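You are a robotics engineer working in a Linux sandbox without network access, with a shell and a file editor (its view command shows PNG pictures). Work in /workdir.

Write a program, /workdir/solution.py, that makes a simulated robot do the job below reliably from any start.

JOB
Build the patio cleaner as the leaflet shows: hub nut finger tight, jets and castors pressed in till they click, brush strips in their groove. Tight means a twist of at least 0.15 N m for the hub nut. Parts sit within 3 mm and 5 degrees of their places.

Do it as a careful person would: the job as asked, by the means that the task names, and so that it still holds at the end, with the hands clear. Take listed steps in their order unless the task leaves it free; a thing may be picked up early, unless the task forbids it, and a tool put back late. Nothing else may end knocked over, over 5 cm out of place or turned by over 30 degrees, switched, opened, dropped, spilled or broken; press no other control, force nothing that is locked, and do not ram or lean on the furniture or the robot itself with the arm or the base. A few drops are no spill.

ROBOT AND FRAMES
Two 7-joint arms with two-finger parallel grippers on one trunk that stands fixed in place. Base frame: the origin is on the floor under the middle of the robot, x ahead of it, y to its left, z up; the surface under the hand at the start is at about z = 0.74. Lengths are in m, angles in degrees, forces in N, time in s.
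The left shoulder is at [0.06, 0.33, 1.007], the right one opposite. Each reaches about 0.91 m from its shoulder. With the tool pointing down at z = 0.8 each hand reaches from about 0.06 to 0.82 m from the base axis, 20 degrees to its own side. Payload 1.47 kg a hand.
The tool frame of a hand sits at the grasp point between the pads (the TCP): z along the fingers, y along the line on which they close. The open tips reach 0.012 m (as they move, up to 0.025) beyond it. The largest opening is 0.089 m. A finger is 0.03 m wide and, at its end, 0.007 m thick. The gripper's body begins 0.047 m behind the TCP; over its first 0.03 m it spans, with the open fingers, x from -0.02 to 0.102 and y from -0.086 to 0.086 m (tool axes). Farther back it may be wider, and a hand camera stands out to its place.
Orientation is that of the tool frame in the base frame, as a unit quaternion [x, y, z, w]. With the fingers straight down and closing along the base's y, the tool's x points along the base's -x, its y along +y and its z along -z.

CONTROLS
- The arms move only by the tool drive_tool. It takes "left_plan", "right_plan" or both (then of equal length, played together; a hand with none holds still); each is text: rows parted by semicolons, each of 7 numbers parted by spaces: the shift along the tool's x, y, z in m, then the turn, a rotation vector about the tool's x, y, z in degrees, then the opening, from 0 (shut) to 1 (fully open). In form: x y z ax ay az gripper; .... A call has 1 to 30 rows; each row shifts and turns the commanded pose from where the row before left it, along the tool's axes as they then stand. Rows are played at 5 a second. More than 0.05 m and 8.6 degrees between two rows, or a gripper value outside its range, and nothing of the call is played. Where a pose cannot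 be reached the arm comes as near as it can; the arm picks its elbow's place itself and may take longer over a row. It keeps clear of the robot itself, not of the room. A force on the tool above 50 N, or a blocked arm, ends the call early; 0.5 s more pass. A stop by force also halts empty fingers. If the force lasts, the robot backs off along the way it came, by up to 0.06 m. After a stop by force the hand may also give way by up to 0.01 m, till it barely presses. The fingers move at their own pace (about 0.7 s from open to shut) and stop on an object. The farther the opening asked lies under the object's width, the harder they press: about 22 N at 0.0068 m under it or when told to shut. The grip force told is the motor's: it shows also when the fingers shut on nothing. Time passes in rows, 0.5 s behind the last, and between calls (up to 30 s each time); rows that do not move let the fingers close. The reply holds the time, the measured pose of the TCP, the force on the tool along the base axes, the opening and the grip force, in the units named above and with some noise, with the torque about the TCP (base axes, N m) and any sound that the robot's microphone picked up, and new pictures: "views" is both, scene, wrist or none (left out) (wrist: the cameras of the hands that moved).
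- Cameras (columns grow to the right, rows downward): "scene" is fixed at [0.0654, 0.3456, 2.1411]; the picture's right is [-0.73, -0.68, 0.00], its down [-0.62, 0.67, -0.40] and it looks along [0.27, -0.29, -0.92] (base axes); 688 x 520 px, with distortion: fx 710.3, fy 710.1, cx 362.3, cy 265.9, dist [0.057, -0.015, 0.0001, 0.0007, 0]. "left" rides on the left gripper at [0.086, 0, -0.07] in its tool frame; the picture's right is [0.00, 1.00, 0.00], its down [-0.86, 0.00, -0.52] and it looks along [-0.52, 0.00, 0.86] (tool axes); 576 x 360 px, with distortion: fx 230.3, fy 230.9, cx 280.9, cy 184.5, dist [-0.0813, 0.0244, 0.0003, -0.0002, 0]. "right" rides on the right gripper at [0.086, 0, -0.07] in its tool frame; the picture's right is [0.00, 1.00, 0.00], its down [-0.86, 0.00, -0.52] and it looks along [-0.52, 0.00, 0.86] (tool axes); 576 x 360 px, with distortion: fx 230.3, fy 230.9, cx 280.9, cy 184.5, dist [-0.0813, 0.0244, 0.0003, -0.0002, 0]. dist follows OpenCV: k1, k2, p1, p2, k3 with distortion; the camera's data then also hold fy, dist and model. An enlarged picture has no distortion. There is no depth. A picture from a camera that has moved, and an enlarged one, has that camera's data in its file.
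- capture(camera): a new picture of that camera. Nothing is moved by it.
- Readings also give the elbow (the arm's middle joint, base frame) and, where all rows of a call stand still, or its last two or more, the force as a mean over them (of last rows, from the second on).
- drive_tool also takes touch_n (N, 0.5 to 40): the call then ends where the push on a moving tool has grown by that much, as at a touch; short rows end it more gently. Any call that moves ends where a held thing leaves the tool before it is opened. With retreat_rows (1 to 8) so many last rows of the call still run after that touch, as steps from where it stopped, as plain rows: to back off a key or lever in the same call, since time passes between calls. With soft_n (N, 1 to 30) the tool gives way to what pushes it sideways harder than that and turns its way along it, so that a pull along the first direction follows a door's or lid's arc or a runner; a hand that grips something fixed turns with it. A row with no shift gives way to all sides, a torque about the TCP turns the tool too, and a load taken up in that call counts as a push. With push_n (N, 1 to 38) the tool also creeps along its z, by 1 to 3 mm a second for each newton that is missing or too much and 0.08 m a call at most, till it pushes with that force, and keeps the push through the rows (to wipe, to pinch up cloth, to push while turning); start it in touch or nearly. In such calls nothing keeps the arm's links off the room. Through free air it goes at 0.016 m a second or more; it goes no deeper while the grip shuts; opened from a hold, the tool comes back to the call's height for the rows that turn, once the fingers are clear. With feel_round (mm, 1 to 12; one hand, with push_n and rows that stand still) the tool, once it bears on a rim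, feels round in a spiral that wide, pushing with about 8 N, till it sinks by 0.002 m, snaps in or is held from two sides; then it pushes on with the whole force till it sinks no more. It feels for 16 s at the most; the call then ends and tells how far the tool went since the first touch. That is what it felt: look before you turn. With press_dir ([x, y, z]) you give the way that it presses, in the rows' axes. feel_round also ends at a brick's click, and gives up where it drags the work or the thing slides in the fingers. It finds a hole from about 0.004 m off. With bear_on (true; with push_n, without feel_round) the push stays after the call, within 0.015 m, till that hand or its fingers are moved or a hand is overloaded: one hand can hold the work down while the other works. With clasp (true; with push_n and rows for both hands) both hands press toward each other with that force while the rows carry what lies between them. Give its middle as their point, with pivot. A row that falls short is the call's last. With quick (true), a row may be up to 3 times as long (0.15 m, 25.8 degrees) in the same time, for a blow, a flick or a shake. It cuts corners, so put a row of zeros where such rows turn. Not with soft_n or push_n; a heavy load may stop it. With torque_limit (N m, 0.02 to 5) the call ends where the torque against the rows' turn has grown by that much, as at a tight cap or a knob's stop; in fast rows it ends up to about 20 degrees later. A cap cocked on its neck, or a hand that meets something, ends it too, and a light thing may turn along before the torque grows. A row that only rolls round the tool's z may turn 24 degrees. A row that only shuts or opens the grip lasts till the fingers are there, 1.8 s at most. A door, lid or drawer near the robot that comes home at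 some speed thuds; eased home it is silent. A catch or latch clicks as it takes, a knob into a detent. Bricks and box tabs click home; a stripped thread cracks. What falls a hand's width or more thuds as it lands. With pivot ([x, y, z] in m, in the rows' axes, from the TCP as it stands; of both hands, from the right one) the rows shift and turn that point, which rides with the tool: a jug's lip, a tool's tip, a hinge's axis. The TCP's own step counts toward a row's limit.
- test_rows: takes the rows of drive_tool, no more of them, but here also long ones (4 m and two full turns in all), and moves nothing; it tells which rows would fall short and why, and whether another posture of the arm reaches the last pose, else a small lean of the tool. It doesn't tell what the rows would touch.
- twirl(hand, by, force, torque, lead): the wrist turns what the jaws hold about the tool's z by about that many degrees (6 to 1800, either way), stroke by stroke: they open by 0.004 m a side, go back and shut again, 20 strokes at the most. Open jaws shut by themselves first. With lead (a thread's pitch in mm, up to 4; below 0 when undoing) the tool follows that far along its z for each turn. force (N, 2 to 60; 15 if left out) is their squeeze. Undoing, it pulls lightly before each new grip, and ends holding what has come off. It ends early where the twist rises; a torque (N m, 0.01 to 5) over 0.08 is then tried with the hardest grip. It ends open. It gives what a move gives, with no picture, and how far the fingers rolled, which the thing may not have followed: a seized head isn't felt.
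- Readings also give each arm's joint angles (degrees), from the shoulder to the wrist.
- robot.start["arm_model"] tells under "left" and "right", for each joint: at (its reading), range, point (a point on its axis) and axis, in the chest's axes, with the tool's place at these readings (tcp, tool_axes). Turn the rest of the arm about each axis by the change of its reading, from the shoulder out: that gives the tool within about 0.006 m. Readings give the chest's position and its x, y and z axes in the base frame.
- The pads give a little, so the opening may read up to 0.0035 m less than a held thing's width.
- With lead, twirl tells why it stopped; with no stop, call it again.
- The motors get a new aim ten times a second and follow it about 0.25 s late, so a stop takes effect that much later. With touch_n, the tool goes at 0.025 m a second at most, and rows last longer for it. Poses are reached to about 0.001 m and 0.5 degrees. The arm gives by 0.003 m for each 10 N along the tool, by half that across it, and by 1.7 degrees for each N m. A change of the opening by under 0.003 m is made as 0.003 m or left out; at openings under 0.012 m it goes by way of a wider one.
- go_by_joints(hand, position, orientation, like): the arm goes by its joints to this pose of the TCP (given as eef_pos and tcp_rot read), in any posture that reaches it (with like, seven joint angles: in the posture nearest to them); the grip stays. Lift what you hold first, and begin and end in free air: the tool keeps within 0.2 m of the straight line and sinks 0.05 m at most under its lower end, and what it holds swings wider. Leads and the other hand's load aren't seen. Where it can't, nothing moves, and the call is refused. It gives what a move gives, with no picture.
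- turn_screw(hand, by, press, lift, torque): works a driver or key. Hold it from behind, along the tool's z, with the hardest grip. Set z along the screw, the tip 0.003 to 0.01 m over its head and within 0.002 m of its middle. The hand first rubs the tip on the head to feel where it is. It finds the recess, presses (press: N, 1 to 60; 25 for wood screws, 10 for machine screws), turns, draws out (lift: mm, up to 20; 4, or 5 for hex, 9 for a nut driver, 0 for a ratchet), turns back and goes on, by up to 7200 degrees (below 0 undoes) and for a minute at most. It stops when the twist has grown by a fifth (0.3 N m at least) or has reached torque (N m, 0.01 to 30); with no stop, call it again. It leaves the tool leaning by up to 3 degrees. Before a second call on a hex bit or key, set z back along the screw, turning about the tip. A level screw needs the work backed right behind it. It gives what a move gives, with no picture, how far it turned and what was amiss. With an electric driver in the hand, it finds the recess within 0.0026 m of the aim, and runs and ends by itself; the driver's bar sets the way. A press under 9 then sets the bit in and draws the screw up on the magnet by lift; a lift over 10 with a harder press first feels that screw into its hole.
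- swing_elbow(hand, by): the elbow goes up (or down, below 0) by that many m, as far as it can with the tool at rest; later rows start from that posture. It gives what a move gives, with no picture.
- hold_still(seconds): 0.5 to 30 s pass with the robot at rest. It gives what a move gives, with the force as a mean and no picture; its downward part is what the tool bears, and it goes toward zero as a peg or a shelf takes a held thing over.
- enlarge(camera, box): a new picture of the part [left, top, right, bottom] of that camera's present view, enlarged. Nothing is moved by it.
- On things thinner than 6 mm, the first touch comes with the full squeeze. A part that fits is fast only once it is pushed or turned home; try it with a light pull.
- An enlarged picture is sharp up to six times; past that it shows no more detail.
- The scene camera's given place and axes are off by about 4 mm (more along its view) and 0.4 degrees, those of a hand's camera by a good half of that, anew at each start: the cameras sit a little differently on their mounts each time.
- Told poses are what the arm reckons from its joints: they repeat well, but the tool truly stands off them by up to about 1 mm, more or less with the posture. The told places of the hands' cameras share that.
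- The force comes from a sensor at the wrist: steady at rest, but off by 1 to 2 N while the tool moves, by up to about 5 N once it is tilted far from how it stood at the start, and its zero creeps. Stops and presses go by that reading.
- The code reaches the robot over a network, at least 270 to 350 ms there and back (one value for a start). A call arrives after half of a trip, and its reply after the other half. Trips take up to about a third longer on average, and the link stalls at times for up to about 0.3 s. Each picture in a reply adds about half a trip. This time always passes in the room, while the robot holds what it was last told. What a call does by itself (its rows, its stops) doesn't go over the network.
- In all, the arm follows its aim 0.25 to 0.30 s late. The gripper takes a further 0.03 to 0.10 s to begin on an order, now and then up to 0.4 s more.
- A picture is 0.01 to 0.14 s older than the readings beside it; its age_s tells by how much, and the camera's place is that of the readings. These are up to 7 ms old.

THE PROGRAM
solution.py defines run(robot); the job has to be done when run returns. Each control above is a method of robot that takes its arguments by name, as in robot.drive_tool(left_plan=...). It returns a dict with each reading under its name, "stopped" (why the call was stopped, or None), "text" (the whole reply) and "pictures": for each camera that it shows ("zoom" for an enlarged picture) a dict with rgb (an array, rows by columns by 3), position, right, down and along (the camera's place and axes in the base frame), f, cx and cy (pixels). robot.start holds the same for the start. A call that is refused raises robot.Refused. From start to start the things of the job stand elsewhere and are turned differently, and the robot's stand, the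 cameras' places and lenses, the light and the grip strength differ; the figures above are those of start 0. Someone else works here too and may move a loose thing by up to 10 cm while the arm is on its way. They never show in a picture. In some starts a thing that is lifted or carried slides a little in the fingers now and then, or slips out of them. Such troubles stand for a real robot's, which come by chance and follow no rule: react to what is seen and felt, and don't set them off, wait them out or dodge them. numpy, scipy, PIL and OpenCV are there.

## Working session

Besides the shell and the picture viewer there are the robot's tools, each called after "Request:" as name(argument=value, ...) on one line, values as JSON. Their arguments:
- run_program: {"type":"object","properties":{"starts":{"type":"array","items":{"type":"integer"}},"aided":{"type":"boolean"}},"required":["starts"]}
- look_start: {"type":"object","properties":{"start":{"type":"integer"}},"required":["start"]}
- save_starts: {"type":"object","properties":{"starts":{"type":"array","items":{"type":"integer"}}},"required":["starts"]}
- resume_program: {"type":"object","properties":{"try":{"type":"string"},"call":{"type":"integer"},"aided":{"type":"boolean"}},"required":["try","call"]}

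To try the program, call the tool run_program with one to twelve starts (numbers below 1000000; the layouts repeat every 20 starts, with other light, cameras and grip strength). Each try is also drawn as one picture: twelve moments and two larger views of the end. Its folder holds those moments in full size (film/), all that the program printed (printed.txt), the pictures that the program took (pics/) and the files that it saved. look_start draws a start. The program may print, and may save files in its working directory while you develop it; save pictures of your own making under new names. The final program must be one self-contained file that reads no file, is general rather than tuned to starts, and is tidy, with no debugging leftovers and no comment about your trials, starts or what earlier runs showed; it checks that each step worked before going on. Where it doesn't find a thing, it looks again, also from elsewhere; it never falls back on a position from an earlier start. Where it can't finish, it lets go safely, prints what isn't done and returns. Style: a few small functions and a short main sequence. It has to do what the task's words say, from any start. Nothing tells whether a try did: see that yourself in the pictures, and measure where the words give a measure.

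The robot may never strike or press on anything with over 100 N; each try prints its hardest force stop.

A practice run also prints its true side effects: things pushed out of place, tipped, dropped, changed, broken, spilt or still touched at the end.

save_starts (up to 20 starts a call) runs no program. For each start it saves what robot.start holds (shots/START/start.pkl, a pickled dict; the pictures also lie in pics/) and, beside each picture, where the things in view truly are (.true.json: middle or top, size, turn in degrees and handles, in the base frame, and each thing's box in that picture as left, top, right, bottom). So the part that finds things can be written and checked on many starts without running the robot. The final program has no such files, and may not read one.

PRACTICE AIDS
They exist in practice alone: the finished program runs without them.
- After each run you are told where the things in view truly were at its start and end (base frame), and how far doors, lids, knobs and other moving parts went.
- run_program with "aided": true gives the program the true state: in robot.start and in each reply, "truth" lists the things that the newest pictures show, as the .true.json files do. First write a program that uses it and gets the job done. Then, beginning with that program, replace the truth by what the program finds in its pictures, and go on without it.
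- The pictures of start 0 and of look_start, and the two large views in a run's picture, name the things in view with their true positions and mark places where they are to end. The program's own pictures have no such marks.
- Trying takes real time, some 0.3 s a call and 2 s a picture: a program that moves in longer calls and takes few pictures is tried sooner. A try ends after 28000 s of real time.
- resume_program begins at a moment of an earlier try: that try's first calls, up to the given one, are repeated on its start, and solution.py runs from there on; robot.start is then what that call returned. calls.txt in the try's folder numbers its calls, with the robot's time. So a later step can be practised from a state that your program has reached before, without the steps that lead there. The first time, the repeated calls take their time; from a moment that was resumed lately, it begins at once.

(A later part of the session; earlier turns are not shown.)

```bash
cd /workdir && cat src/c_sight.py src/d_world.py
```

```text
# ---------------------------------------------------------------- fitting shapes to pictures

MOUNT = frame(origin=(85.7, 0, -69.9)) @ turn('y', -31.15) @ turn('z', 90)
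TRIALS = np.random.default_rng(0).normal(size=(100, 6)).repeat(2, 0) * np.tile([[1], [-1]], (100, 1))


def ramp(values, low, high):
    return np.clip((values - low) / (high - low), 0, 1)


class Picture:
    """An enlarged picture of a hand's camera, with the poses of that camera and of the tool."""

    def __init__(self, data, mount=MOUNT, grey=None):
        axes = Rotation.from_matrix(np.array([data['right'], data['down'], data['along']]).T).as_matrix()
        self.tool = frame(axes, 1000 * np.array(data['position'])) @ inverse(MOUNT)
        self.camera = self.tool @ mount
        self.eye = self.camera[:3, 3]
        self.focal, self.centre = data['f'], np.array([data['cx'], data['cy']])
        sharp, soft = (cv2.GaussianBlur(data['rgb'].astype(np.float32), (0, 0), blur) + 12 for blur in (1, 5))
        self.slope = [cv2.Sobel(sharp, -1, dx, 1 - dx) / 8 / soft for dx in (1, 0)]
        self.log = np.log(sharp)
        red, light, blue = np.moveaxis(self.log - (np.log(140) if grey is None else grey), -1, 0).astype(np.float32)
        red, blue = red - light, blue - light
        plain = ramp(red, -0.22, -0.1) * ramp(red, 0.4, 0.25) * ramp(blue, -0.35, -0.2) * ramp(blue, 0.2, 0.1)
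        self.density = self.focal / (self.eye[2] - BOARD)
        lighter = light - cv2.blur(light, (int(50 * self.density),) * 2)
        glare = ramp(sharp[..., :2].min(-1), 250, 262)
        self.colours = {'red': ramp(red, 0.3, 0.55), 'teal': ramp(red, -0.15, -0.3), 'dark': -light,
                        'blue': ramp(blue, 0.12, 0.25) * ramp(red, -0.4, -0.28),
                        'brass': np.maximum(ramp(blue, -0.25, -0.42), 0.7 * glare),
                        'black': plain * ramp(light, -0.45, -0.8),
                        'grey': plain * ramp(np.minimum(lighter, light + 0.6), -0.05, -0.2),
                        'white': plain * ramp(lighter, 0.08, 0.25)}

    def from_tool(self):
        """The same picture with the tool's frame in place of the base's."""
        other = copy.copy(self)
        other.camera = inverse(self.tool) @ self.camera
        other.eye = other.camera[:3, 3]
        return other

    def project(self, points, camera=None):
        local = apply(inverse(self.camera if camera is None else camera), points)
        return self.focal / local[..., 2:] * local[..., :2] + self.centre

    def onto(self, pixels, height):
        """Where the rays through these pixels reach a height."""
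        rays = (np.asarray(pixels) - self.centre) / self.focal @ self.camera[:3, :2].T + self.camera[:3, 2]
        return self.eye + rays * (height - self.eye[2]) / rays[..., 2:]

    def shows(self, points):
        pixels = self.project(points)
        return np.all((pixels > 2) & (pixels < np.array(self.log.shape[1::-1]) - 3), -1)

    def read(self, image, points):
        """The values of an image of this picture's size at rows of points in the room."""
        return cv2.remap(image, self.project(points).astype(np.float32), None, cv2.INTER_LINEAR)

    def blot(self, points, names):
        """Clears these colours where the points of a known thing cover the picture."""
        pixels = self.project(points[self.shows(points)]).round().astype(int)
        covered = np.zeros(self.log.shape[:2], np.uint8)
        covered[pixels[:, 1], pixels[:, 0]] = 1
        covered = cv2.dilate(covered, np.ones((int(4 * self.density) | 1,) * 2))
        for name in names:
            self.colours[name][covered > 0] = 0

    def contrast(self, pixels, normals):
        """How clear an edge (0 to 1) runs across each normal at its row of pixels."""
        across, down = (cv2.remap(slope, pixels.astype(np.float32), None, cv2.INTER_LINEAR) for slope in self.slope)
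        nx, ny = normals[:, 0, None, None], normals[:, 1, None, None]
        strength = np.maximum(length(across * nx + down * ny) - 0.7 * length(across * ny - down * nx), 0)
        return strength / (strength + 0.04)


def probe_edges(picture, shape, pose, offsets):
    """For each edge point: how a change of pose shifts it sideways, and the contrast at sideways offsets."""
    points, directions = shape.edges(apply(inverse(pose), picture.eye))
    points, directions = apply(pose, points), directions @ pose[:3, :3].T
    inside = picture.shows(points)
    if not inside.any():
        return np.zeros((1, 6)), np.zeros((1, len(offsets)))
    points, directions, pixels = points[inside], directions[inside], picture.project(points[inside])
    across = unit(np.cross(directions, points - picture.eye))
    normals = unit(picture.project(points + 0.1 * directions) - pixels)[:, ::-1] * [1, -1]
    strides = normals * ((picture.project(points + across) - pixels) * normals).sum(1, keepdims=True)
    return (np.c_[across, np.radians(np.cross(points - pose[:3, 3], across))],
            picture.contrast(pixels[:, None] + strides[:, None] * offsets[:, None], normals))


def probe_all(pictures, shape, pose, offsets):
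    return map(np.vstack, zip(*[probe_edges(picture, shape, pose, offsets) for picture in pictures]))


def snap(pictures, shape, pose, span):
    """The pose, shifted by up to the span each way to where most edges agree."""
    slopes, clear = probe_all(pictures, shape, pose, np.linspace(-2, 2, 97) * span)
    steps = np.mgrid[-24:25:4, -24:25:4, -24:25:4].reshape(3, -1).T
    columns = np.rint(48 + steps @ slopes[:, :3].T).astype(int)
    agreement = ndimage.maximum_filter1d(clear, 3, 1)[np.arange(len(clear)), columns].mean(1)
    return shift(*steps[np.argmax(agreement - 0.001 * length(steps))] * span / 24) @ pose


def fit(pictures, shape, guess, doubt, span=0, reaches=(1.5, 1.5, 0.8, 0.5, 0.4)):
    """Moves a pose till the shape's edges lie on the pictures' edges; gives it and how clear those are.

    The doubt about the guess is (mm, degrees), or six such figures for the base's axes.
    """
    pose = snap(pictures, shape, guess, span) if span else guess
    stiffness = 1 / np.repeat(doubt, 6 // len(doubt)) ** 2
    for reach in reaches:
        offsets = np.linspace(-2, 2, 33) * reach
        slopes, clear = probe_all(pictures, shape, pose, offsets)
        clear *= (clear == ndimage.maximum_filter1d(clear, 3, 1)) * np.exp(-0.5 * (offsets / reach) ** 2)
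        gaps, clear, noise, step = offsets[clear.argmax(1)], clear.max(1), 0.1 + 0.3 * reach, np.zeros(6)
        for tolerance in (4 * noise, 2 * noise, noise, noise):
            weights = clear / (1 + ((gaps - slopes @ step) / tolerance) ** 2) * 60 * len(pictures) / len(gaps) / noise ** 2
            step = np.linalg.solve(slopes.T * weights @ slopes + np.diag(stiffness),
                                   slopes.T @ (weights * gaps) - stiffness * difference(guess, pose))
        pose = stepped(pose, step)
    return pose, shape.gain * clear.mean()


def colour_match(picture, shape, pose, steps, stride=1):
    """For each step from a pose: how much painted face shows its colour, and how much is in view."""
    eye = apply(inverse(pose), picture.eye - steps[:, :3].mean(0))
    match, area, turns = np.zeros(len(steps)), np.full(len(steps), 1e-9), np.radians(steps[:, 3:])
    for colour, points, normals in shape.paints:
        seen = np.flatnonzero(((eye - points) * normals).sum(1) > 0)[::stride]
        seen = seen[shape.seen(points[seen], eye)]
        if len(seen):
            arms, normals, toward = (v[seen] @ pose[:3, :3].T for v in (points, normals, unit(eye - points)))
            weights = np.maximum((normals * toward).sum(1) + turns @ np.cross(normals, toward).T, 0)
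            swings = (turns @ np.cross(np.eye(3)[:, None], arms).reshape(3, -1)).reshape(len(steps), -1, 3)
            moved = pose[:3, 3] + steps[:, None, :3] + arms + swings
            match += (weights * picture.read(picture.colours[colour], moved)).sum(1)
            area += weights.sum(1)
    return match, area


def settle(pictures, shape, guess, doubt):
    """Moves a pose by trial till the shape's paint covers most of its colours in the pictures."""
    pose, doubt = guess, np.repeat(doubt, 6 // len(doubt))
    for size in (1, 0.8, 0.6, 0.4, 0.3, 0.2):
        steps = TRIALS * doubt * size
        match, area = np.sum([colour_match(picture, shape, pose, steps) for picture in pictures], 0)
        gain = (match - 0.45 * area) / area.mean() - 0.01 * (((difference(guess, pose) + steps) / doubt) ** 2).sum(1)
        pose = stepped(pose, steps[np.argsort(gain)[-12:]].mean(0))
    return pose


def judge(pictures, shape, guess, doubt, **options):
    """Like fit, but rated by edges, by colours and by how much of the shape is in the pictures."""
    pose, clear = fit(pictures, shape, guess, doubt, **options)
    match, area = np.sum([colour_match(p, shape, pose, np.zeros((1, 6))) for p in pictures], 0)
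    shown = np.mean([picture.shows(apply(pose, shape.cloud[::9])) for picture in pictures])
    return pose, clear * ramp(match[0] / area[0], -0.2, 0.75) * np.sqrt(shown)


def best_of(results):
    return max(results, key=lambda result: result[1], default=(None, 0))


# ---------------------------------------------------------------- the workplace

def block(low, high, pitch):
    """Points on the top and the walls of a box."""
    axes = [np.linspace(a, b, 2 + int((b - a) / pitch)) for a, b in zip(low, high)]
    points = np.array(list(itertools.product(*axes)))
    return points[np.any(points == high, 1) | np.any(points[:, :2] == low[:2], 1)]


LYING, LONG = {'jet': 93, 'castor': 90}, ('bar', 'strip')


def stances(kind):
    """The ways a part can rest on a level surface, each with a well-coloured spot of it over the origin."""
    if kind == 'strip':
        spot, turns = (0, 0, 15), [(yaw, roll) for yaw in range(0, 360, 10) for roll in (0, 90, -90, 180)]
    elif kind == 'bar':
        spot, turns = (83, 0, 15), [(yaw, 0) for yaw in range(0, 360, 3)]
    elif kind in ('jet', 'castor'):
        spot, turns = (0, 0, 8), [(0, 0), (0, 180)] + [(yaw, roll) for yaw in range(0, 360, 24) for roll in (LYING[kind], 125)]
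    else:
        spot, turns = (0, 0, 5), [(0, 0)] + [(yaw, roll) for yaw in range(0, 360, 30) for roll in (35, 90)]
    poses = [turn('z', yaw) @ turn('x', roll) @ shift(*np.negative(spot)) for yaw, roll in turns]
    return [shift(0, 0, -apply(pose, SHAPES[kind].cloud)[:, 2].min()) @ pose for pose in poses]


STANCES = {kind: stances(kind) for kind in ('jet', 'strip', 'castor', 'bar', 'bearing', 'nut', 'sleeve')}
COUNTS = {'bearing': 1, 'sleeve': 1, 'bar': 1, 'nut': 1, 'jet': 2, 'castor': 4, 'strip': 4}
GUESSES = {'bearing': 25, 'sleeve': 25, 'bar': 2, 'nut': 25, 'jet': 5, 'castor': 16, 'strip': 4}
SEATS = {'bearing': [shift(0, 0, 10)], 'sleeve': [shift(0, 0, 20.2)], 'bar': [shift(0, 0, 30.4) @ turn('z', 90)],
         'nut': [shift(0, 0, 47.2)], 'castor': [lug @ shift(0, 0, 42) for lug in LUGS],
         'strip': [turn('z', angle) @ shift(0, 111, 34) for angle in range(0, 360, 90)]}
BASKET = block((74, -620, 0), (400, -404, 85), 4.5)
FIXTURES = np.vstack([block((60, -339, 8), (96, -147, 17), 3), block((-16, -277, 8), (19, -188, 12), 3),
                      BASKET[length(np.maximum(BASKET[:, :2] * (-1, 1) + (94, 424), 0)) < 21]])
LEAFLET = apply(SLOPE, block((0, -210, 1), (297, 210, 2), 4.5))
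DECK_BODY = np.vstack([Piece(None, [(6, 91, 95), (30, 103, 119), (41.5, 103, 119)]).skin(3)[0],
                       Piece(None, [(6, 0, 20), (14, 0, 20), (14.1, 0, 6), (58, 0, 5)]).skin(3)[0],
                       *[apply(lug, block((-17, -12, 26), (11, 12, 41.5), 3)) for lug in LUGS]])


class Part:
    def __init__(self, kind, pose, quality=1.0):
        self.kind, self.shape, self.pose, self.quality = kind, SHAPES[kind], pose, quality

    @property
    def place(self):
        return self.pose[:3, 3]

    @property
    def cloud(self):
        return apply(self.pose, self.shape.cloud)

    @property
    def middle(self):
        return self.cloud.mean(0)

    def gap(self, other):
        return cKDTree(other.cloud).query(self.cloud[::3])[0].min()

    def overlaps(self, other):
        return np.mean(cKDTree(other.cloud).query(self.cloud[::3], distance_upper_bound=5)[0] < 4) > 0.3


class World:
    """What is known about the table: the board, the deck, the leaflet, the loose and the built-in parts.

    Built-in parts have their poses in the deck's frame. Phantoms are sightings that a closer look didn't bear
    out, snags are places from which a part could not be taken straight to its seat. Till the leaflet has been
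    seen, the hands keep clear of all the room behind the board.
    """

    def __init__(self, deck):
        self.loose, self.built, self.phantoms, self.snags = [], [], [], []
        self.leaflet = shift(deck[0, 3] + 160, deck[1, 3], TABLE)
        self.lay_out(deck)

    def lay_out(self, deck):
        """Places the board and its racks round the deck as it was found; the hands stay between the table's ends."""
        self.board = self.deck = deck
        cells = np.moveaxis(np.mgrid[:1100, -800:800, :1], 0, -1)[:, :, 0]
        self.floor = np.where(np.abs(cells[..., 1] - deck[1, 3]) < 760, self.ground(cells), 2000).astype(np.float32)

    def ground(self, points):
        x, y, _ = np.moveaxis(apply(inverse(self.board), points), -1, 0)
        in_deck = length(np.asarray(points)[..., :2] - self.deck[:2, 3]) < 95
        return np.where(in_deck, BOARD + 6, np.where((np.abs(x + 20) < 155) & (np.abs(y) < 360), BOARD, TABLE))

    def rested(self, part):
        """The pose nearest to a part's own in which it lies level on the ground."""
        axis, middle = part.pose[:3, 2], part.middle
        tilt = min((0, LYING.get(part.kind, 90), 180), key=lambda tilt: abs(tilt - angle_between(axis, UP)))
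        level = rotation(unit(swing(UP, axis)) * (tilt - angle_between(axis, UP)))
        pose = about(middle, level) @ part.pose
        return raised(pose, self.ground(middle) - apply(pose, part.shape.cloud)[:, 2].min())

    def is_open(self, points):
        """Whether points are over the table and not behind the leaflet or in the bin."""
        x, y, _ = apply(inverse(self.board), points).T
        behind, beside, _ = apply(inverse(self.leaflet), points).T
        return (x > -215) & (np.abs(y) < 560) & ((x < 80) | (y > -404)) & ((behind < 0) | (np.abs(beside) > 210))

    def deck_shape(self):
        """The deck with the castors that cover its lugs by now."""
        return Shape(3, *DECK.pieces, *[Piece(None, piece.rows, part.pose) for part in self.built if part.kind == 'castor'
                                        for piece in part.shape.pieces[:2]])

    def fixed_points(self):
        return np.vstack([apply(self.board, FIXTURES), apply(self.leaflet, LEAFLET), apply(self.deck, DECK_BODY),
                          *[apply(self.deck, part.cloud) for part in self.built]])

    def obstacles(self):
        return np.vstack([self.fixed_points(), *[part.cloud for part in self.loose]])

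    def lacks(self, kind):
        return COUNTS[kind] - sum(part.kind == kind for part in self.built)

    def free_seats(self, kind):
        """The poses, in the deck's frame, that still lack a part of this kind."""
        seats = SEATS.get(kind) or [bar.pose @ socket for bar in self.built if bar.kind == 'bar' for socket in SOCKETS]
        taken = [part.place for part in self.built if part.kind == kind]
        return [seat for seat in seats if all(length(place - seat[:3, 3]) > 60 for place in taken)]

    def seat_of(self, part):
        """The pose, in the base frame, of the free seat that is nearest to a part."""
        return min(self.deck @ self.free_seats(part.kind), key=lambda seat: length(seat[:3, 3] - part.place))

    @staticmethod
    def doubt(parts):
        """Lets these parts give way to any that are seen from now on."""
        for part in parts:
            part.quality = min(part.quality, 0.38)

    def add(self, parts):
        """Notes loose parts; of those that claim the same room, or are too many, the clearest stay."""
        known, self.loose = self.loose, []
        parts = [part for part in parts if not any(other.kind == part.kind and other.overlaps(part) for other in self.phantoms)]
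        for part in sorted(known + parts, key=lambda part: -part.quality):
            if (sum(other.kind == part.kind for other in self.loose) < self.lacks(part.kind)
                    and not any(part.overlaps(other) or other.overlaps(part) for other in self.loose)):
                self.loose.append(part)


def spin_fit(pictures, shape, guess, yaws):
    """Fits a level thing that may have been turned by about one of these angles."""
    pose, _ = best_of(fit(pictures, shape, guess @ turn('z', yaw), (2, 2, 1, 0.1, 0.1, 2), reaches=(2, 1)) for yaw in yaws)
    return fit(pictures, shape, pose, (2, 2, 1, 0.1, 0.1, 2))


def find_deck(picture, yaw=0):
    """The deck, which shows as a plain disc on the teal board, and how clear it is."""
    places = np.moveaxis(np.mgrid[250:800:4, -320:320:4, BOARD + 25:BOARD + 26], 0, -1)[:, :, 0]
    radius = np.hypot(*np.mgrid[-160:161:4, -160:161:4])
    around, within = (radius > 125) & (radius < 160), radius < 105
    teal = picture.read(picture.log[..., 1] - picture.log[..., 0], places)
    x, y, _ = places.reshape(-1, 3)[cv2.filter2D(teal, -1, around / around.sum() - within / within.sum()).argmax()]
    guess, _ = fit([picture], DECK, shift(x, y, BOARD), (8, 8, 3, 0.1, 0.1, 1), span=12)
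    pose, clear = spin_fit([picture], DECK, guess @ turn('z', yaw), range(-42, 45, 3))
    return shift(*pose[:2, 3], BOARD) @ turn('z', azimuth(pose[:3, 0])), clear


def find_leaflet(picture, deck):
    """The middle of the leaflet's foot, found from the two dark drawings in its lowest row, and how clear it is."""
    disc, halo = (np.vstack([face(0, 1, 0).circle(r, 0, 7)[0] for r in radii]) for radii in ((15, 29), (42,)))
    marks = [apply(SLOPE, np.vstack([mark + (48, side, 0) for side in (100, -102)])) for mark in (disc, halo)]
    feet = np.mgrid[140:320:3, -140:140:4, 0:1].reshape(3, -1).T + (*deck[:2, 3], TABLE)
    guesses = []
    for yaw in range(-18, 19, 2):
        inner, outer = (feet[:, None] + apply(turn('z', yaw), mark) for mark in marks)
        dark = [picture.read(picture.colours['dark'], points).mean(1) for points in (inner, outer)]
        contrast = (dark[0] - dark[1]) * picture.shows(outer).all(1)
        guesses.append((shift(*feet[contrast.argmax()]) @ turn('z', yaw), contrast.max()))
    guess, _ = best_of(guesses)
    return best_of(fit([picture], LEAFLET_PRINT, guess @ turn('z', yaw), (8, 8, 0.05, 0.02, 0.02, 2), 12, (3, 2, 1.5, 1))
                   for yaw in (-3, -1.5, 0, 1.5, 3))


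def calibrate(pictures, deck):
    """The camera's true place on the hand, the deck's pose and the colour of its floor, from several views."""
    poses = [fit([picture], DECK, deck, (6, 1), span=9)[0] for picture in pictures]
    marks, floor = DECK.cloud[::len(DECK.cloud) // 12], DECK.pieces[0].skin(10)[0][None]
    doubt = np.array([3, 3, 3, 0.4, 0.4, 0.4, 50, 50, 0.3, 0.05, 0.05, 20])

    def misses(x):
        pixels = [picture.project(apply(deck @ nudge(x[6:]), marks), picture.tool @ MOUNT @ nudge(x[:6]))
                  - picture.project(apply(pose, marks)) for picture, pose in zip(pictures, poses)]
        return np.r_[np.ravel(pixels) / 2, x / doubt]

    solved = least_squares(misses, np.zeros(12))
    grey = np.median([picture.read(picture.log, apply(pose, floor))[0] for picture, pose in zip(pictures, poses)], (0, 1))
    return MOUNT @ nudge(solved.x[:6]), grey, deck @ nudge(solved.x[6:])


def likely_places(picture, world, kind):
    """Places on the table, a few mm apart, that have the main colour of a kind, and how common it is round each."""
    pitch = round(4 * picture.density)
    nearby, common = (cv2.blur(picture.colours[SHAPES[kind].paints[0][0]], (size * pitch,) * 2)[::pitch, ::pitch] for size in (3, 13))
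    places = picture.onto(pitch * np.argwhere(nearby > 0.1)[:, ::-1], BOARD + 10)
    places[:, 2] = world.ground(places)
    return places[world.is_open(places)], common[nearby > 0.1][world.is_open(places)]


def along_arc(angle):
    """The motion of a strip along its own curve."""
    return about((0, -111, 0), turn('z', angle))


LOOKALIKES = {'strip': [along_arc(angle) for angle in range(-9, 10, 3)],
              'nut': [np.eye(4), shift(0, 0, 12.9) @ turn('x', 180)]}


def refine(pictures, world, kind, guess):
    """The part that fits best near a guess; it lies level on the ground unless the pictures speak against that."""
    shape, reaches = SHAPES[kind], (2, 1, 0.5, 0.4) if kind == 'nut' else (2, 1)
    guess, _ = best_of(judge(pictures, shape, guess @ motion, (2, 3), reaches=reaches)
                       for motion in LOOKALIKES.get(kind, [np.eye(4)]))
    free = Part(kind, *judge(pictures, shape, guess, (2, 6), span=3))
    level = Part(kind, *judge(pictures, shape, world.rested(free), (2, 2, 0.3, 0.2, 0.2, 6), span=3))
    return level if level.quality > 0.92 * free.quality else free


def find_parts(pictures, world, kinds):
    """The loose parts of these kinds that all the pictures show."""
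    found = []
    for picture in pictures:
        picture.blot(world.fixed_points(), ('brass', 'white', 'grey'))
        for part in world.built:
            picture.blot(apply(world.deck, part.cloud), picture.colours)
    for kind in kinds:
        shape, poses, (places, common) = SHAPES[kind], STANCES[kind], likely_places(pictures[0], world, kind)
        steps, stride = np.c_[places, 0 * places], 1 + len(shape.paints[0][1]) // 100
        if not len(places):
            continue
        match = np.array([np.divide(*np.sum([colour_match(p, shape, pose, steps, stride) for p in pictures], 0)) for pose in poses])
        match -= common
        for _ in range(8):
            if match.max() < 0.22:
                break
            near = length(places - places[match.max(0).argmax()]) < 14
            local = match * near
            guesses = [shift(*places[local[i].argmax()]) @ poses[i] for i in np.argsort(-local.max(1))[:GUESSES[kind]]
                       if local[i].max() > 0.7 * local.max()]
            if kind == 'strip' or len(pictures) > 1:
                guesses = [settle(pictures, shape, guess, (4, 6)) for guess in guesses]
            pose, _ = best_of(judge(pictures, shape, guess, (3, 8), reaches=(2, 1.5, 0.8)) for guess in guesses)
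            part = refine(pictures, world, kind, pose)
            if part.quality > 0.25:
                found.append(part)
            if part.quality > 0.35:
                for picture in pictures:
                    picture.blot(part.cloud, picture.colours)
                near |= length(places[:, None, :2] - part.cloud[::9, :2]).min(1) < 14
            match[:, near] = 0
    return found
```

```bash
cd /workdir && cat src/e_hand.py src/f_plan.py
```

```text
# ---------------------------------------------------------------- the hands

UPPER_ARM, FOREARM, WRIST_OFFSET, TOOL_LENGTH, FULL_OPENING = 297.7, 351.2, 76, 246.8, 89


def downward(yaw):
    """The tool pointing down, with its camera toward this azimuth."""
    return turn('z', yaw) @ turn('x', 180)


def lean(pose):
    return swing(-UP, pose[:3, 2])


def heading(pose):
    """The yaw that a tool would have if it were set upright by the shortest way."""
    return np.degrees(np.arctan2(pose[..., 1, 0] + pose[..., 0, 1], pose[..., 0, 0] - pose[..., 1, 1]))


def fingertips(width):
    """How far the fingers reach beyond the TCP at an opening."""
    return np.sqrt(55 ** 2 - (width / 2 - 9) ** 2) - 30


def corner_angle(a, b, opposite):
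    return np.arccos((a * a + b * b - opposite * opposite) / (2 * a * b))


class Hand:
    """One arm with its gripper and camera.

    The aim is the pose that it was last told to take. A held part has its pose in the tool's frame.
    """

    def __init__(self, robot, side):
        self.robot, self.side, self.sign = robot, side, 1 if side == 'left' else -1
        self.shoulder = np.array([60, 330 * self.sign, 1007])
        self.rest = shift(230, 530 * self.sign, 1030) @ downward(45 * self.sign)
        self.lens, self.mount, self.grey = robot.start['pictures'][side], MOUNT, None
        self.held, self.clicked, self.setbacks = None, False, []
        self.note(robot.start)
        self.aim, self.opening = self.pose, self.width

    def note(self, reply):
        self.reply, self.width = reply, 1000 * reply[self.side + '_grip_width']
        self.angles = np.array(reply[self.side + '_joint angles'])
        self.clicked |= 'heard: snap' in reply['text'] or 'heard: click' in reply['text']
        self.pose = frame(Rotation.from_quat(reply[self.side + '_tcp_rot']).as_matrix(),
                          1000 * np.array(reply[self.side + '_eef_pos']))
        if self.width < 2:
            self.held = None

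    def send(self, control, **arguments):
        """Uses a control of the robot and notes the reply; tells whether the call ran to its end."""
        try:
            self.note(getattr(self.robot, control)(**arguments))
        except self.robot.Refused:
            return False
        return not self.reply['stopped'] and 'out of reach' not in self.reply['text']

    def posture(self, poses):
        """The joint angles that reach poses with the elbow upright, and the wrist's place from the shoulder."""
        axis = poses[..., :3, 2]
        flange = poses[..., :3, 3] - self.shoulder - TOOL_LENGTH * axis
        hinge = unit(np.cross(flange, axis))
        for _ in range(5):
            wrist = flange + WRIST_OFFSET * np.cross(hinge, axis)
            span = np.clip(length(wrist), 60, UPPER_ARM + FOREARM - 1)
            bearing, polar = np.radians(azimuth(wrist)), np.arccos(unit(wrist)[..., 2])
            upper = polar - corner_angle(UPPER_ARM, span, FOREARM) - 0.177
            lower = polar + corner_angle(FOREARM, span, UPPER_ARM) + 0.223
            forearm = np.stack([np.sin(lower) * np.cos(bearing), np.sin(lower) * np.sin(bearing), np.cos(lower)], -1)
            hinge = unit(np.cross(forearm, axis))
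        twist, bend, roll = (np.arctan2((np.cross(a, b) * pivot).sum(-1), (a * b).sum(-1)) for a, b, pivot in (
            (np.cross(UP, forearm), hinge, forearm), (forearm, axis, hinge), (hinge, -poses[..., :3, 1], axis)))
        angles = np.stack([bearing, upper, 0 * upper, lower - upper, twist, bend, roll], -1)
        return np.degrees(angles) * np.resize([-self.sign, 1], 7), wrist

    def effort(self, poses):
        """How awkward poses are for the arm; infinite where they are out of its safe reach."""
        angles, wrist = self.posture(poses)
        twist, bend, roll = np.abs(np.moveaxis(angles, -1, 0)[4:])
        slant = angle_between(poses[..., :3, 2], -UP)
        reach, ahead = length(wrist), wrist[..., 0]
        from_other_arm = np.hypot(ahead - 40, np.maximum(self.sign * wrist[..., 1] + 630, 0))
        margins = np.array([(638 - reach) / 40, (reach - 150) / 40, (ahead - 80) / 50, (from_other_arm - 240) / 40,
                            (120 - twist) / 50, (bend - 12) / 10, (155 - roll) / 30, (73 - slant) / 5])
        effort = (slant / 25) ** 2 + slant / 30 + (roll / 90) ** 2 + 4 * (np.maximum(1 - margins, 0) ** 2).sum(0)
        for pose in self.setbacks:
            effort += 8 * np.all(np.abs(poses - pose)[..., :2, :] < (0.3, 0.3, 0.3, 12), (-2, -1))
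        return np.where(margins.min(0) > 0, effort, np.inf)

    def winding(self, pose, angles):
        """A pose's heading, counted on past half a turn where these joint angles have wound the wrist so far."""
        bearing = azimuth(pose[:3, 3] - TOOL_LENGTH * pose[:3, 2] - self.shoulder)
        rough = bearing + self.sign * (angles[4] * np.cos(np.radians(angles[5])) + angles[6])
        return rough + wrap(heading(pose) - rough)

    def route(self, goals, stride=45, angle=8.3):
        """Poses in small steps from the aim through the goals, by ways that the wrist has room for."""
        poses, yaw = [self.aim], self.winding(self.aim, self.angles)
        for goal in goals:
            start, roll = poses[-1], wrap(heading(goal) - yaw)
            if abs(roll) > 20:
                roll = self.winding(goal, self.posture(goal)[0]) - yaw
            a, b, path = lean(start), lean(goal), goal[:3, 3] - start[:3, 3]
            midway = (a + b) / 2 * (a @ b > 0)
            tilt = 2 * max(length(a - midway), length(b - midway))
            for share in np.linspace(0, 1, 2 + int(max(length(path) / stride, (tilt + abs(roll)) / angle)))[1:]:
                leaning = midway + abs(2 * share - 1) * ((a if share < 0.5 else b) - midway)
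                poses.append(nudge(np.r_[start[:3, 3] + share * path, leaning]) @ downward(yaw + share * roll))
            yaw += roll
        return poses[1:]

    def plan(self, poses):
        steps = [difference(np.eye(4), inverse(a) @ b) for a, b in zip([self.aim, *poses], poses)]
        rows = [(*step[:3] / 1000, *step[3:], self.opening / FULL_OPENING) for step in steps]
        return {self.side + '_plan': '; '.join(' '.join(f'{value:.5f}' for value in row) for row in rows)}

    def can_reach(self, *goals):
        try:
            return 'fall short' not in self.robot.test_rows(**self.plan(self.route(goals, 600, 45)))['text']
        except self.robot.Refused:
            return False

    def drive(self, poses, **options):
        """Goes through the poses; tells whether it got to the last."""
        for first in range(0, len(poses), 30):
            if not self.send('drive_tool', **self.plan(poses[first:first + 30]), **options):
                self.aim = self.pose
                return False
            self.aim = poses[first:first + 30][-1]
        return True

    def move(self, *goals, stride=45, **options):
        return self.drive(self.route(goals, stride), **options)

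    def catch_up(self):
        """Waits till the arm has caught up with its aim."""
        for _ in range(4):
            if length(difference(self.aim, self.pose)) < 2 or not self.drive([self.aim] * 2):
                break

    def call(self, control, **arguments):
        finished = self.send(control, hand=self.side, **arguments)
        self.aim = self.pose
        return finished

    def unwind(self, pose):
        """Goes by the joints to a pose high over the table, in the upright posture."""
        self.call('go_by_joints', position=list(pose[:3, 3] / 1000), like=list(self.posture(pose)[0]),
                  orientation=list(Rotation.from_matrix(pose[:3, :3]).as_quat()))

    def grip(self, opening):
        if self.opening != min(opening, FULL_OPENING):
            self.opening = min(opening, FULL_OPENING)
            self.drive([self.aim])

    def is_parked(self):
        return length(self.aim[:3, 3] - self.rest[:3, 3]) < 20

    def holds(self, width):
        return self.opening == 0 and abs(self.width - width) < 3.5

    def push(self, force, seconds, **options):
        """Presses down; a hard push is aimed a little inward, because the arm gives outward under it."""
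        way = -UP - 0.2 * (force > 10) * unit((self.aim[:3, 3] - self.shoulder) * (1, 1, 0))
        self.drive([self.aim] * round(5 * seconds), push_n=force, press_dir=list(unit(way) @ self.aim[:3, :3]), **options)
        self.aim = self.pose

    def picture(self, points):
        """An enlarged picture of the room that these points span."""
        local = apply(inverse(self.aim @ self.mount), points)
        lens, size = self.lens, np.array(self.lens['rgb'].shape[1::-1])
        matrix = np.array([[lens['f'], 0, lens['cx']], [0, lens['fy'], lens['cy']], [0, 0, 1]])
        rays = np.c_[np.clip(local[:, :2] / np.maximum(local[:, 2:], 1), -1.4, 1.4), np.ones(len(local))]
        pixels = cv2.projectPoints(rays, np.zeros(3), np.zeros(3), matrix, np.array(lens['dist']))[0][:, 0]
        half = size / 2 * np.clip(np.max(np.ptp(pixels, axis=0) / size), 1 / 5, 1)
        middle = np.clip((pixels.min(0) + pixels.max(0)) / 2, half, size - half)
        reply = self.robot.enlarge(camera=self.side, box=[round(v) for v in np.r_[middle - half, middle + half]])
        picture = Picture(reply['pictures']['zoom'], self.mount, self.grey)
        self.aim = picture.tool
        return picture


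# ---------------------------------------------------------------- room for the hand

def hull(low, high, pitch):
    return np.vstack([block(low, high, pitch), -block(np.negative(high), np.negative(low), pitch)])


def gripper_skin(opening, width):
    """Points on the gripper, and on the room that its fingers sweep as they shut to a width."""
    tip, inner, outer = fingertips(width), width / 2, opening / 2
    knuckle = hull((-26, 4, -80), (26, 88, tip - 42), 12)
    knuckle[:, 1] *= np.interp(knuckle[:, 2], (-52, tip - 42), (62 + 0.28 * opening, outer + 33)) / 88
    half = np.vstack([hull((-15, inner, tip - 15), (15, outer + 7, tip), 4),
                      hull((-15, inner, tip - 42), (15, outer + 13, tip - 15), 9), knuckle,
                      hull((-58, 6, -150), (44, 51, -72), 18), hull((38, 5, -112), (118, 24, -52), 12),
                      hull((-72, 14, -330), (72, 72, -145), 36)])
    half = np.unique(half.round(2), axis=0)
    return np.vstack([half, half * (1, -1, 1)])


def release_skin(width):
    """The room that the gripper needs to let go of a part, less a little where the pads lie on it."""
    return gripper_skin(width + 8, width + 4)


def loaded_skin(hand):
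    skin = gripper_skin(hand.width, hand.width)
    return np.vstack([skin, hand.held.cloud[::5]]) if hand.held else skin


class Room:
    """The heights of everything on the table, grown sideways by several margins."""
    COSTS = {1: np.inf, 2: 5, 4: 1.5, 8: 0.5}

    def __init__(self, world):
        points, heights = world.obstacles(), world.floor.copy()
        np.maximum.at(heights.ravel(), self.cells(points), points[:, 2].astype(np.float32))
        heights = cv2.morphologyEx(heights, cv2.MORPH_CLOSE, np.ones((5, 5)))
        discs = [cv2.getStructuringElement(cv2.MORPH_ELLIPSE, (2 * margin + 1,) * 2) for margin in self.COSTS]
        self.heights = [cv2.dilate(heights, disc).ravel() for disc in discs]

    @staticmethod
    def cells(points):
        x, y = np.rint(points[..., 0]).clip(0, 1099), np.rint(points[..., 1] + 800).clip(0, 1599)
        return (1600 * x + y).astype(int)

    def tightness(self, poses, skin, lift=1.3):
        """A cost for each pose that grows as the skin nears things sideways; infinite where it meets them."""
        points = np.einsum('nij,mj->nmi', poses[:, :3, :3], skin, optimize=True) + poses[:, None, :3, 3]
        cells, lowest = self.cells(points), points[..., 2] - lift
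        return np.sum([np.where((heights[cells] > lowest).any(1), cost, 0)
                       for heights, cost in zip(self.heights, self.COSTS.values())], 0)

    def burden(self, hand, poses, skin, lift=1.3):
        """The effort and the tightness of poses together."""
        costs = hand.effort(poses).ravel()
        for chunk in np.array_split(np.flatnonzero(costs < np.inf), 1 + len(costs) // 300):
            costs[chunk] += self.tightness(poses.reshape(-1, 4, 4)[chunk], skin, lift)
        return costs.reshape(poses.shape[:-2])

    def gaps(self, height):
        """For each cell, how far it is from anything higher than this."""
        return ndimage.distance_transform_edt(self.heights[0].reshape(1100, 1600) < height).ravel()

    def hides(self, target, offsets):
        """Whether something stands in the line of sight from these offsets to the target."""
        rays = target + unit(offsets)[:, None] * np.arange(30, 150, 4)[:, None]
        return (self.heights[-1][self.cells(rays)] > rays[..., 2]).any(1)


def way_to(hand, room, goal):
    """A route up, across and down to a pose, no higher than it has to be."""
    skin = loaded_skin(hand)
    for height in range(860, 1100, 20):
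        corners = [raised(pose, max(height - pose[2, 3], 0)) for pose in (hand.aim, goal)]
        across = hand.route(corners, 20)[len(hand.route(corners[:1], 20)) - 1:]
        if not room.tightness(np.array(across), skin, 12).any():
            break
    return hand.route([*corners, goal]) + [goal] * 2


def travel(hand, world, goal):
    """Goes to a pose, once more from a fresh posture if the arm gets tangled; tells whether it got there."""
    room, held = Room(world), hand.held
    for _ in range(2):
        if hand.drive(way_to(hand, room, goal)) and np.abs(hand.angles - hand.posture(goal)[0])[4:].max() < 90:
            if hand.reply[hand.side + '_elbow'][2] < 1.15:
                hand.send('swing_elbow', hand=hand.side, by=0.3)
            hand.catch_up()
            return True
        if hand.held is not held:
            return False
        hand.move(raised(hand.aim, max(0, 930 - hand.aim[2, 3])))
        outward = (hand.aim[:3, 3] - hand.shoulder) * (1, 1, 0)
        hand.unwind(shift(*hand.shoulder + 400 * unit(outward)) @ downward(azimuth(outward)))
    hand.setbacks.append(goal)
    return False


def view_pose(target, offset, yaw):
    """The tool's pose that has its camera at an offset from the target, and the target clear of the fingers."""
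    sight = apply(downward(yaw) @ turn('y', -18), UP)
    return shift(*target + offset) @ rotation(swing(sight, -offset)) @ downward(yaw) @ shift(*-MOUNT[:3, 3])


def go_to_view(hand, world, target, offset, yaws, dislike=lambda offsets: 0):
    """Takes the camera to an offset from the target, or as near to that as the arm and the room allow."""
    detours = np.mgrid[-240:241:60, -240:241:60, :1].reshape(3, -1).T
    offsets = offset + np.repeat(detours[length(detours) < 260], len(yaws), 0)
    poses = np.array([view_pose(target, eye, yaw) for eye, yaw in zip(offsets, itertools.cycle(yaws))])
    costs = (length(offsets - offset) / 15 + np.abs(wrap(heading(poses) - heading(hand.aim))) / 90
             + Room(world).burden(hand, poses, loaded_skin(hand), 25) + dislike(offsets))
    if costs.min() < np.inf:
        travel(hand, world, poses[costs.argmin()])


def middle_of(points):
    return (points.min(0) + points.max(0)) / 2


def one_view(hand, world, points, offset, yaws=range(-135, 136, 45)):
    go_to_view(hand, world, middle_of(points), offset, yaws)
    return hand.picture(points)


def two_views(hand, world, *subjects):
    """For each subject (some points), two close pictures from well apart, with a free sight of the first."""
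    target, room, views = middle_of(subjects[0]), Room(world), []

    def dislike(offsets):
        return 15 * (room.hides(target, offsets) + sum(length(target + offsets - view[0].eye) < 110 for view in views))

    for side in np.array([75, -75]) * (1 if hand.aim[1, 3] > target[1] else -1):
        go_to_view(hand, world, target, np.array([0, side, 200]), range(-135, 136, 45), dislike)
        views.append([hand.picture(points) for points in subjects])
    return list(zip(*views))


# ---------------------------------------------------------------- ways to hold and to place a part

# For each kind: the height and width at which it is gripped; how far over its seat it meets the deck, and is let go.
GRIPPED = {'bearing': (5, 32), 'sleeve': (5, 22.2), 'bar': (7, 29.2), 'nut': (6, 28.2),
           'jet': (7, 17.8), 'castor': (11, 25.6), 'strip': (21, 7.6)}
ENTRY = {'bearing': (48, 5), 'sleeve': (38, 2), 'bar': (28, 2), 'nut': (11, 8.8),
         'jet': (10.3, 4.5), 'castor': (14.5, 4), 'strip': (7.3, 0)}
# Where the pads can lie on a part: how far off their middle, how far past it with their tips, and the risk of that.
PADS = np.array([(side, depth, (side / 8) ** 2 + (8 - depth) / 4 + 6 * (depth < 3) + 20 * (abs(side) > 10))
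                 for side in (0, -5, 5, -10, 10, -14, 14) for depth in (8, 5.5, 3, 1)])
Way = collections.namedtuple('Way', 'cost hand start end width opening to_seat', defaults=[True])


def release_poses(world, kind):
    spins = range(0, 360, {'strip': 360, 'bar': 180}.get(kind, 15))
    poses = [world.deck @ seat @ turn('z', spin) for seat in world.free_seats(kind) for spin in spins]
    return raised(np.reshape(poses, (-1, 4, 4)), ENTRY[kind][1])


def pinches(part):
    """Kinds of grip, the best first: the width, and frames in the part whose y axis the fingers close along."""
    height, width = GRIPPED[part.kind]
    up, (bottom, top) = part.pose[2, :3], np.percentile(part.shape.cloud[:, 2], (0, 100))
    spots = [along_arc(angle) for angle in ((0, -10, 10, -20, 20, -33, 33) if part.kind == 'strip' else (0,))]
    endwise = top - bottom, [spot @ shift(0, 0, (top + bottom) / 2) @ turn('x', roll)
                             for spot in spots[:1] + spots[5:] for roll in (90, -90)]
    if part.kind in LONG:
        across = [spot @ shift(0, 0, height) @ turn('z', yaw) for spot in spots[:5] for yaw in (0, 180)]
        return [(width, across), endwise]
    spins = [turn('z', azimuth(up) + yaw) for yaw in range(0, 360, 15)]
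    stem = [(9.5, [shift(0, 0, bottom + 4) @ spin for spin in spins])] if part.kind in LYING else []
    return [(width, [shift(0, 0, height) @ spin for spin in spins]), endwise, *stem]


def grasp_poses(part, width, frames):
    """Tool poses that pinch the part at these frames, and a cost for each that grows with the risk of a slip."""
    steepest = 30 if part.kind in LONG or part.pose[2, 2] > 0.95 else 70
    tip, cloud, poses, costs = fingertips(width), part.cloud[::4], [], []
    offsets = np.array([shift(side, 0, depth - tip) for side, depth, _ in PADS])
    askew = np.abs([(part.pose @ pinch)[2, 1] for pinch in frames])
    for pinch, slope in zip(frames, askew):
        _, across, _, middle = (part.pose @ pinch)[:3].T
        along = unit(across * across[2] - UP)
        for slant in range(-steepest, steepest + 1, 10) if slope < min(askew.min() + 0.3, 0.75) else ():
            centred = frame(np.c_[np.cross(across, along), across, along], middle) @ turn('y', slant)
            x, y, z = apply(inverse(centred), cloud).T
            fouled = (np.abs(y) > width / 2 + 3) & (np.abs(x - PADS[:, :1]) < 17) & (z < PADS[:, 1:2] + 2)
            poses.extend(centred @ offsets)
            costs.extend(np.where(fouled.any(1), np.inf, abs(pinch[0, 3]) / 20 + 4 * slope + PADS[:, 2]))
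    return np.reshape(poses, (-1, 4, 4)), np.array(costs)


def grasps(hand, room, part, pinch, daring):
    """The poses for a kind of grip that a hand has room for, the best first, with their openings and costs."""
    (width, _), (poses, risks), plays = pinch, grasp_poses(part, *pinch), np.array([10, 6.5, 3.5])
    poses, risks = poses[risks < daring], risks[risks < daring]
    costs = np.array([risks + (10 - play) / 2 + room.burden(hand, poses, gripper_skin(width + play, width)) for play in plays])
    best = np.argsort(costs.min(0))[:np.isfinite(costs).any(0).sum()]
    return poses[best], width + plays[costs.argmin(0)[best]], costs.min(0)[best]


def transfers(hand, room, part, pinch, daring, targets, surcharges=0):
    """A few easy ways for a hand to take a part to one of the target poses with a kind of grip."""
    starts, openings, costs = (values[:120000 // len(targets)] for values in grasps(hand, room, part, pinch, daring))
    ends = (targets[None] @ (inverse(part.pose) @ starts)[:, None]).reshape(-1, 4, 4)
    totals = (costs[:, None] + hand.effort(ends).reshape(-1, len(targets)) + surcharges).ravel()
    skin, ways = release_skin(pinch[0]), []
    totals[room.tightness(ends, skin[ConvexHull(skin).vertices]) == np.inf] = np.inf
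    order = np.argsort(totals)[:min(8000, np.isfinite(totals).sum())]
    for chunk in np.array_split(order, 1 + len(order) // 400):
        if len(ways) < 6:
            totals[chunk] += room.tightness(ends[chunk], skin)
            ways += [Way(totals[i], hand, starts[i // len(targets)], ends[i], pinch[0], openings[i // len(targets)])
                     for i in chunk[np.argsort(totals[chunk])][:60:10] if totals[i] < np.inf]
    return ways


def pushers():
    """Poses of the shut fingers that reach below the origin, just behind it, and a cost for each."""
    skin, poses, costs = gripper_skin(0, 0), [], []
    for roll, slant, depth, aside in itertools.product(range(0, 360, 90), (0, -25, 25), (4, 7, 10), (0, -8, 8)):
        tool = turn('x', slant) @ downward(roll)
        x, y, z = apply(tool, skin).T
        low = z < z.min() + depth
        poses.append(shift(-4 - x[low].max(), aside - y[low].mean(), -depth - z.min()) @ tool)
        costs.append((12 + 2 * abs(aside)) / np.ptp(y[low]) * 4 - depth / 2)
    return np.array(poses), np.array(costs)


def shoves(hand, world, part):
    """Paths for the shut fingers that push a part into the open, and a cost for each."""
    room, (poses, risks), paths, costs = Room(world), pushers(), [], []
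    gaps = room.gaps(part.cloud[:, 2].min() + 4)
    for yaw, far in itertools.product(range(0, 360, 15), (30, 60)):
        ahead = shift(*part.middle) @ turn('z', yaw)
        x, y, z = apply(inverse(ahead), part.cloud).T
        behind, top = x[np.abs(y) < 17].min(), z[np.abs(y) < 17].max()
        passed = gaps[room.cells(part.cloud + np.linspace(0, far, 7)[:, None, None] * ahead[:3, 0])]
        astray = ~world.is_open(apply(ahead, [(far + 30, 0, 0)]))
        paths.extend(np.stack([ahead @ shift(behind + step, 0, top) @ poses for step in (0, far / 2, far + 4)], 1))
        costs.extend(risks + 200 * np.mean(passed == 0) - min(passed[-1].min(), 25) / 2 + far / 30 + 50 * astray)
    return paths, costs + room.burden(hand, np.array(paths), gripper_skin(0, 0)).mean(1)


def onward_costs(hands, world, kind, poses):
    """How hard it would be to take a part to a seat from each of these poses, which differ in place and yaw."""
    part, room, seats = Part(kind, poses[0]), Room(world), release_poses(world, kind)
    width, frames = pinches(part)[0]
    starts, risks = grasp_poses(part, width, frames)
    costs, skin = np.full(len(poses), 30.0), gripper_skin(width + 10, width)
    risks += room.tightness(starts, skin)
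    best = np.arange(0, len(risks), len(PADS)) + risks.reshape(-1, len(PADS)).argmin(1)
    best = best[np.argsort(risks[best])[:30]]
    grips = inverse(part.pose) @ starts[best]
    for hand in hands:
        finishes = risks[best] + room.burden(hand, seats[None] @ grips[:, None], release_skin(width)).min(1, initial=np.inf)
        for grip, finish in zip(grips, finishes):
            if finish < 20:
                costs = np.minimum(costs, finish + room.burden(hand, poses @ grip, skin))
    return costs


def free_spots(world, part):
    """Level places on the table with room for a part, and a cost for each."""
    spots = apply(world.board, np.mgrid[-150:111:37, -450:451:45, :1].reshape(3, -1).T)
    radius = length(part.cloud - part.middle).max()
    gaps = cKDTree(world.obstacles()[:, :2]).query(spots[:, :2])[0] - radius
    level = np.ptp([world.ground(spots + corner) for corner in around(0, radius + 5, radius + 5)], axis=0) == 0
    costs = (np.maximum(50 - gaps, 0) / 10 + length(spots - (part.middle + world.deck[:3, 3]) / 2) / 150
             + 20 * ~level + 99 * (gaps < 8) + 6 * sum(length(spots - snag) < 70 for snag in world.snags))
    spots[:, 2] = world.ground(spots)
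    best = np.argsort(costs)[:45]
    return spots[best], costs[best]


def lay_downs(hands, world, part):
    """Poses from which a part, once let go, comes to lie handily for a new grip, and a cost for each.

    An upturned part gets onto its side first. A strip is let go slantwise, so that it falls away from its low end.
    """
    def tilted(angle, drop=0, spin=0):
        pose = turn('x', angle) @ turn('z', spin + 90 - upside)
        cloud = apply(pose, part.shape.cloud)
        return shift(*-cloud.mean(0)[:2], 0.5 + drop - cloud[:, 2].min()) @ pose

    tilt, home = angle_between(part.pose[:3, 2], UP), LYING.get(part.kind, 0)
    goal = max(home, 90 * (tilt > 135))
    upside = -90 if part.kind == 'strip' and goal else azimuth(part.pose[2, :3])
    if part.kind == 'strip':
        falls = itertools.product((22, 29, 36), (0,), (0,) if goal else (-30, 30))
    else:
        falls = itertools.product((22, 29) if goal == home else (10,), (0, 5, 10), (0,))
    releases = [(tilted(goal), 0), (tilted(tilt), abs(tilt - goal) / 4)]
    releases += [(tilted(goal + np.copysign(angle, tilt - goal), drop, spin), angle / 10 + drop / 2)
                 for angle, drop, spin in falls if angle < abs(tilt - goal)]
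    spots, costs = free_spots(world, part)
    places = np.array([shift(*spot) @ turn('z', yaw) for spot in spots for yaw in range(0, 360, 30)])
    costs = np.repeat(costs, 12) + onward_costs(hands, world, part.kind, places @ tilted(home, -1.2))
    best = np.argsort(costs)[:480 // len(releases)]
    return (np.vstack([places[best] @ pose for pose, _ in releases]),
            np.concatenate([costs[best] + cost for _, cost in releases]))
```

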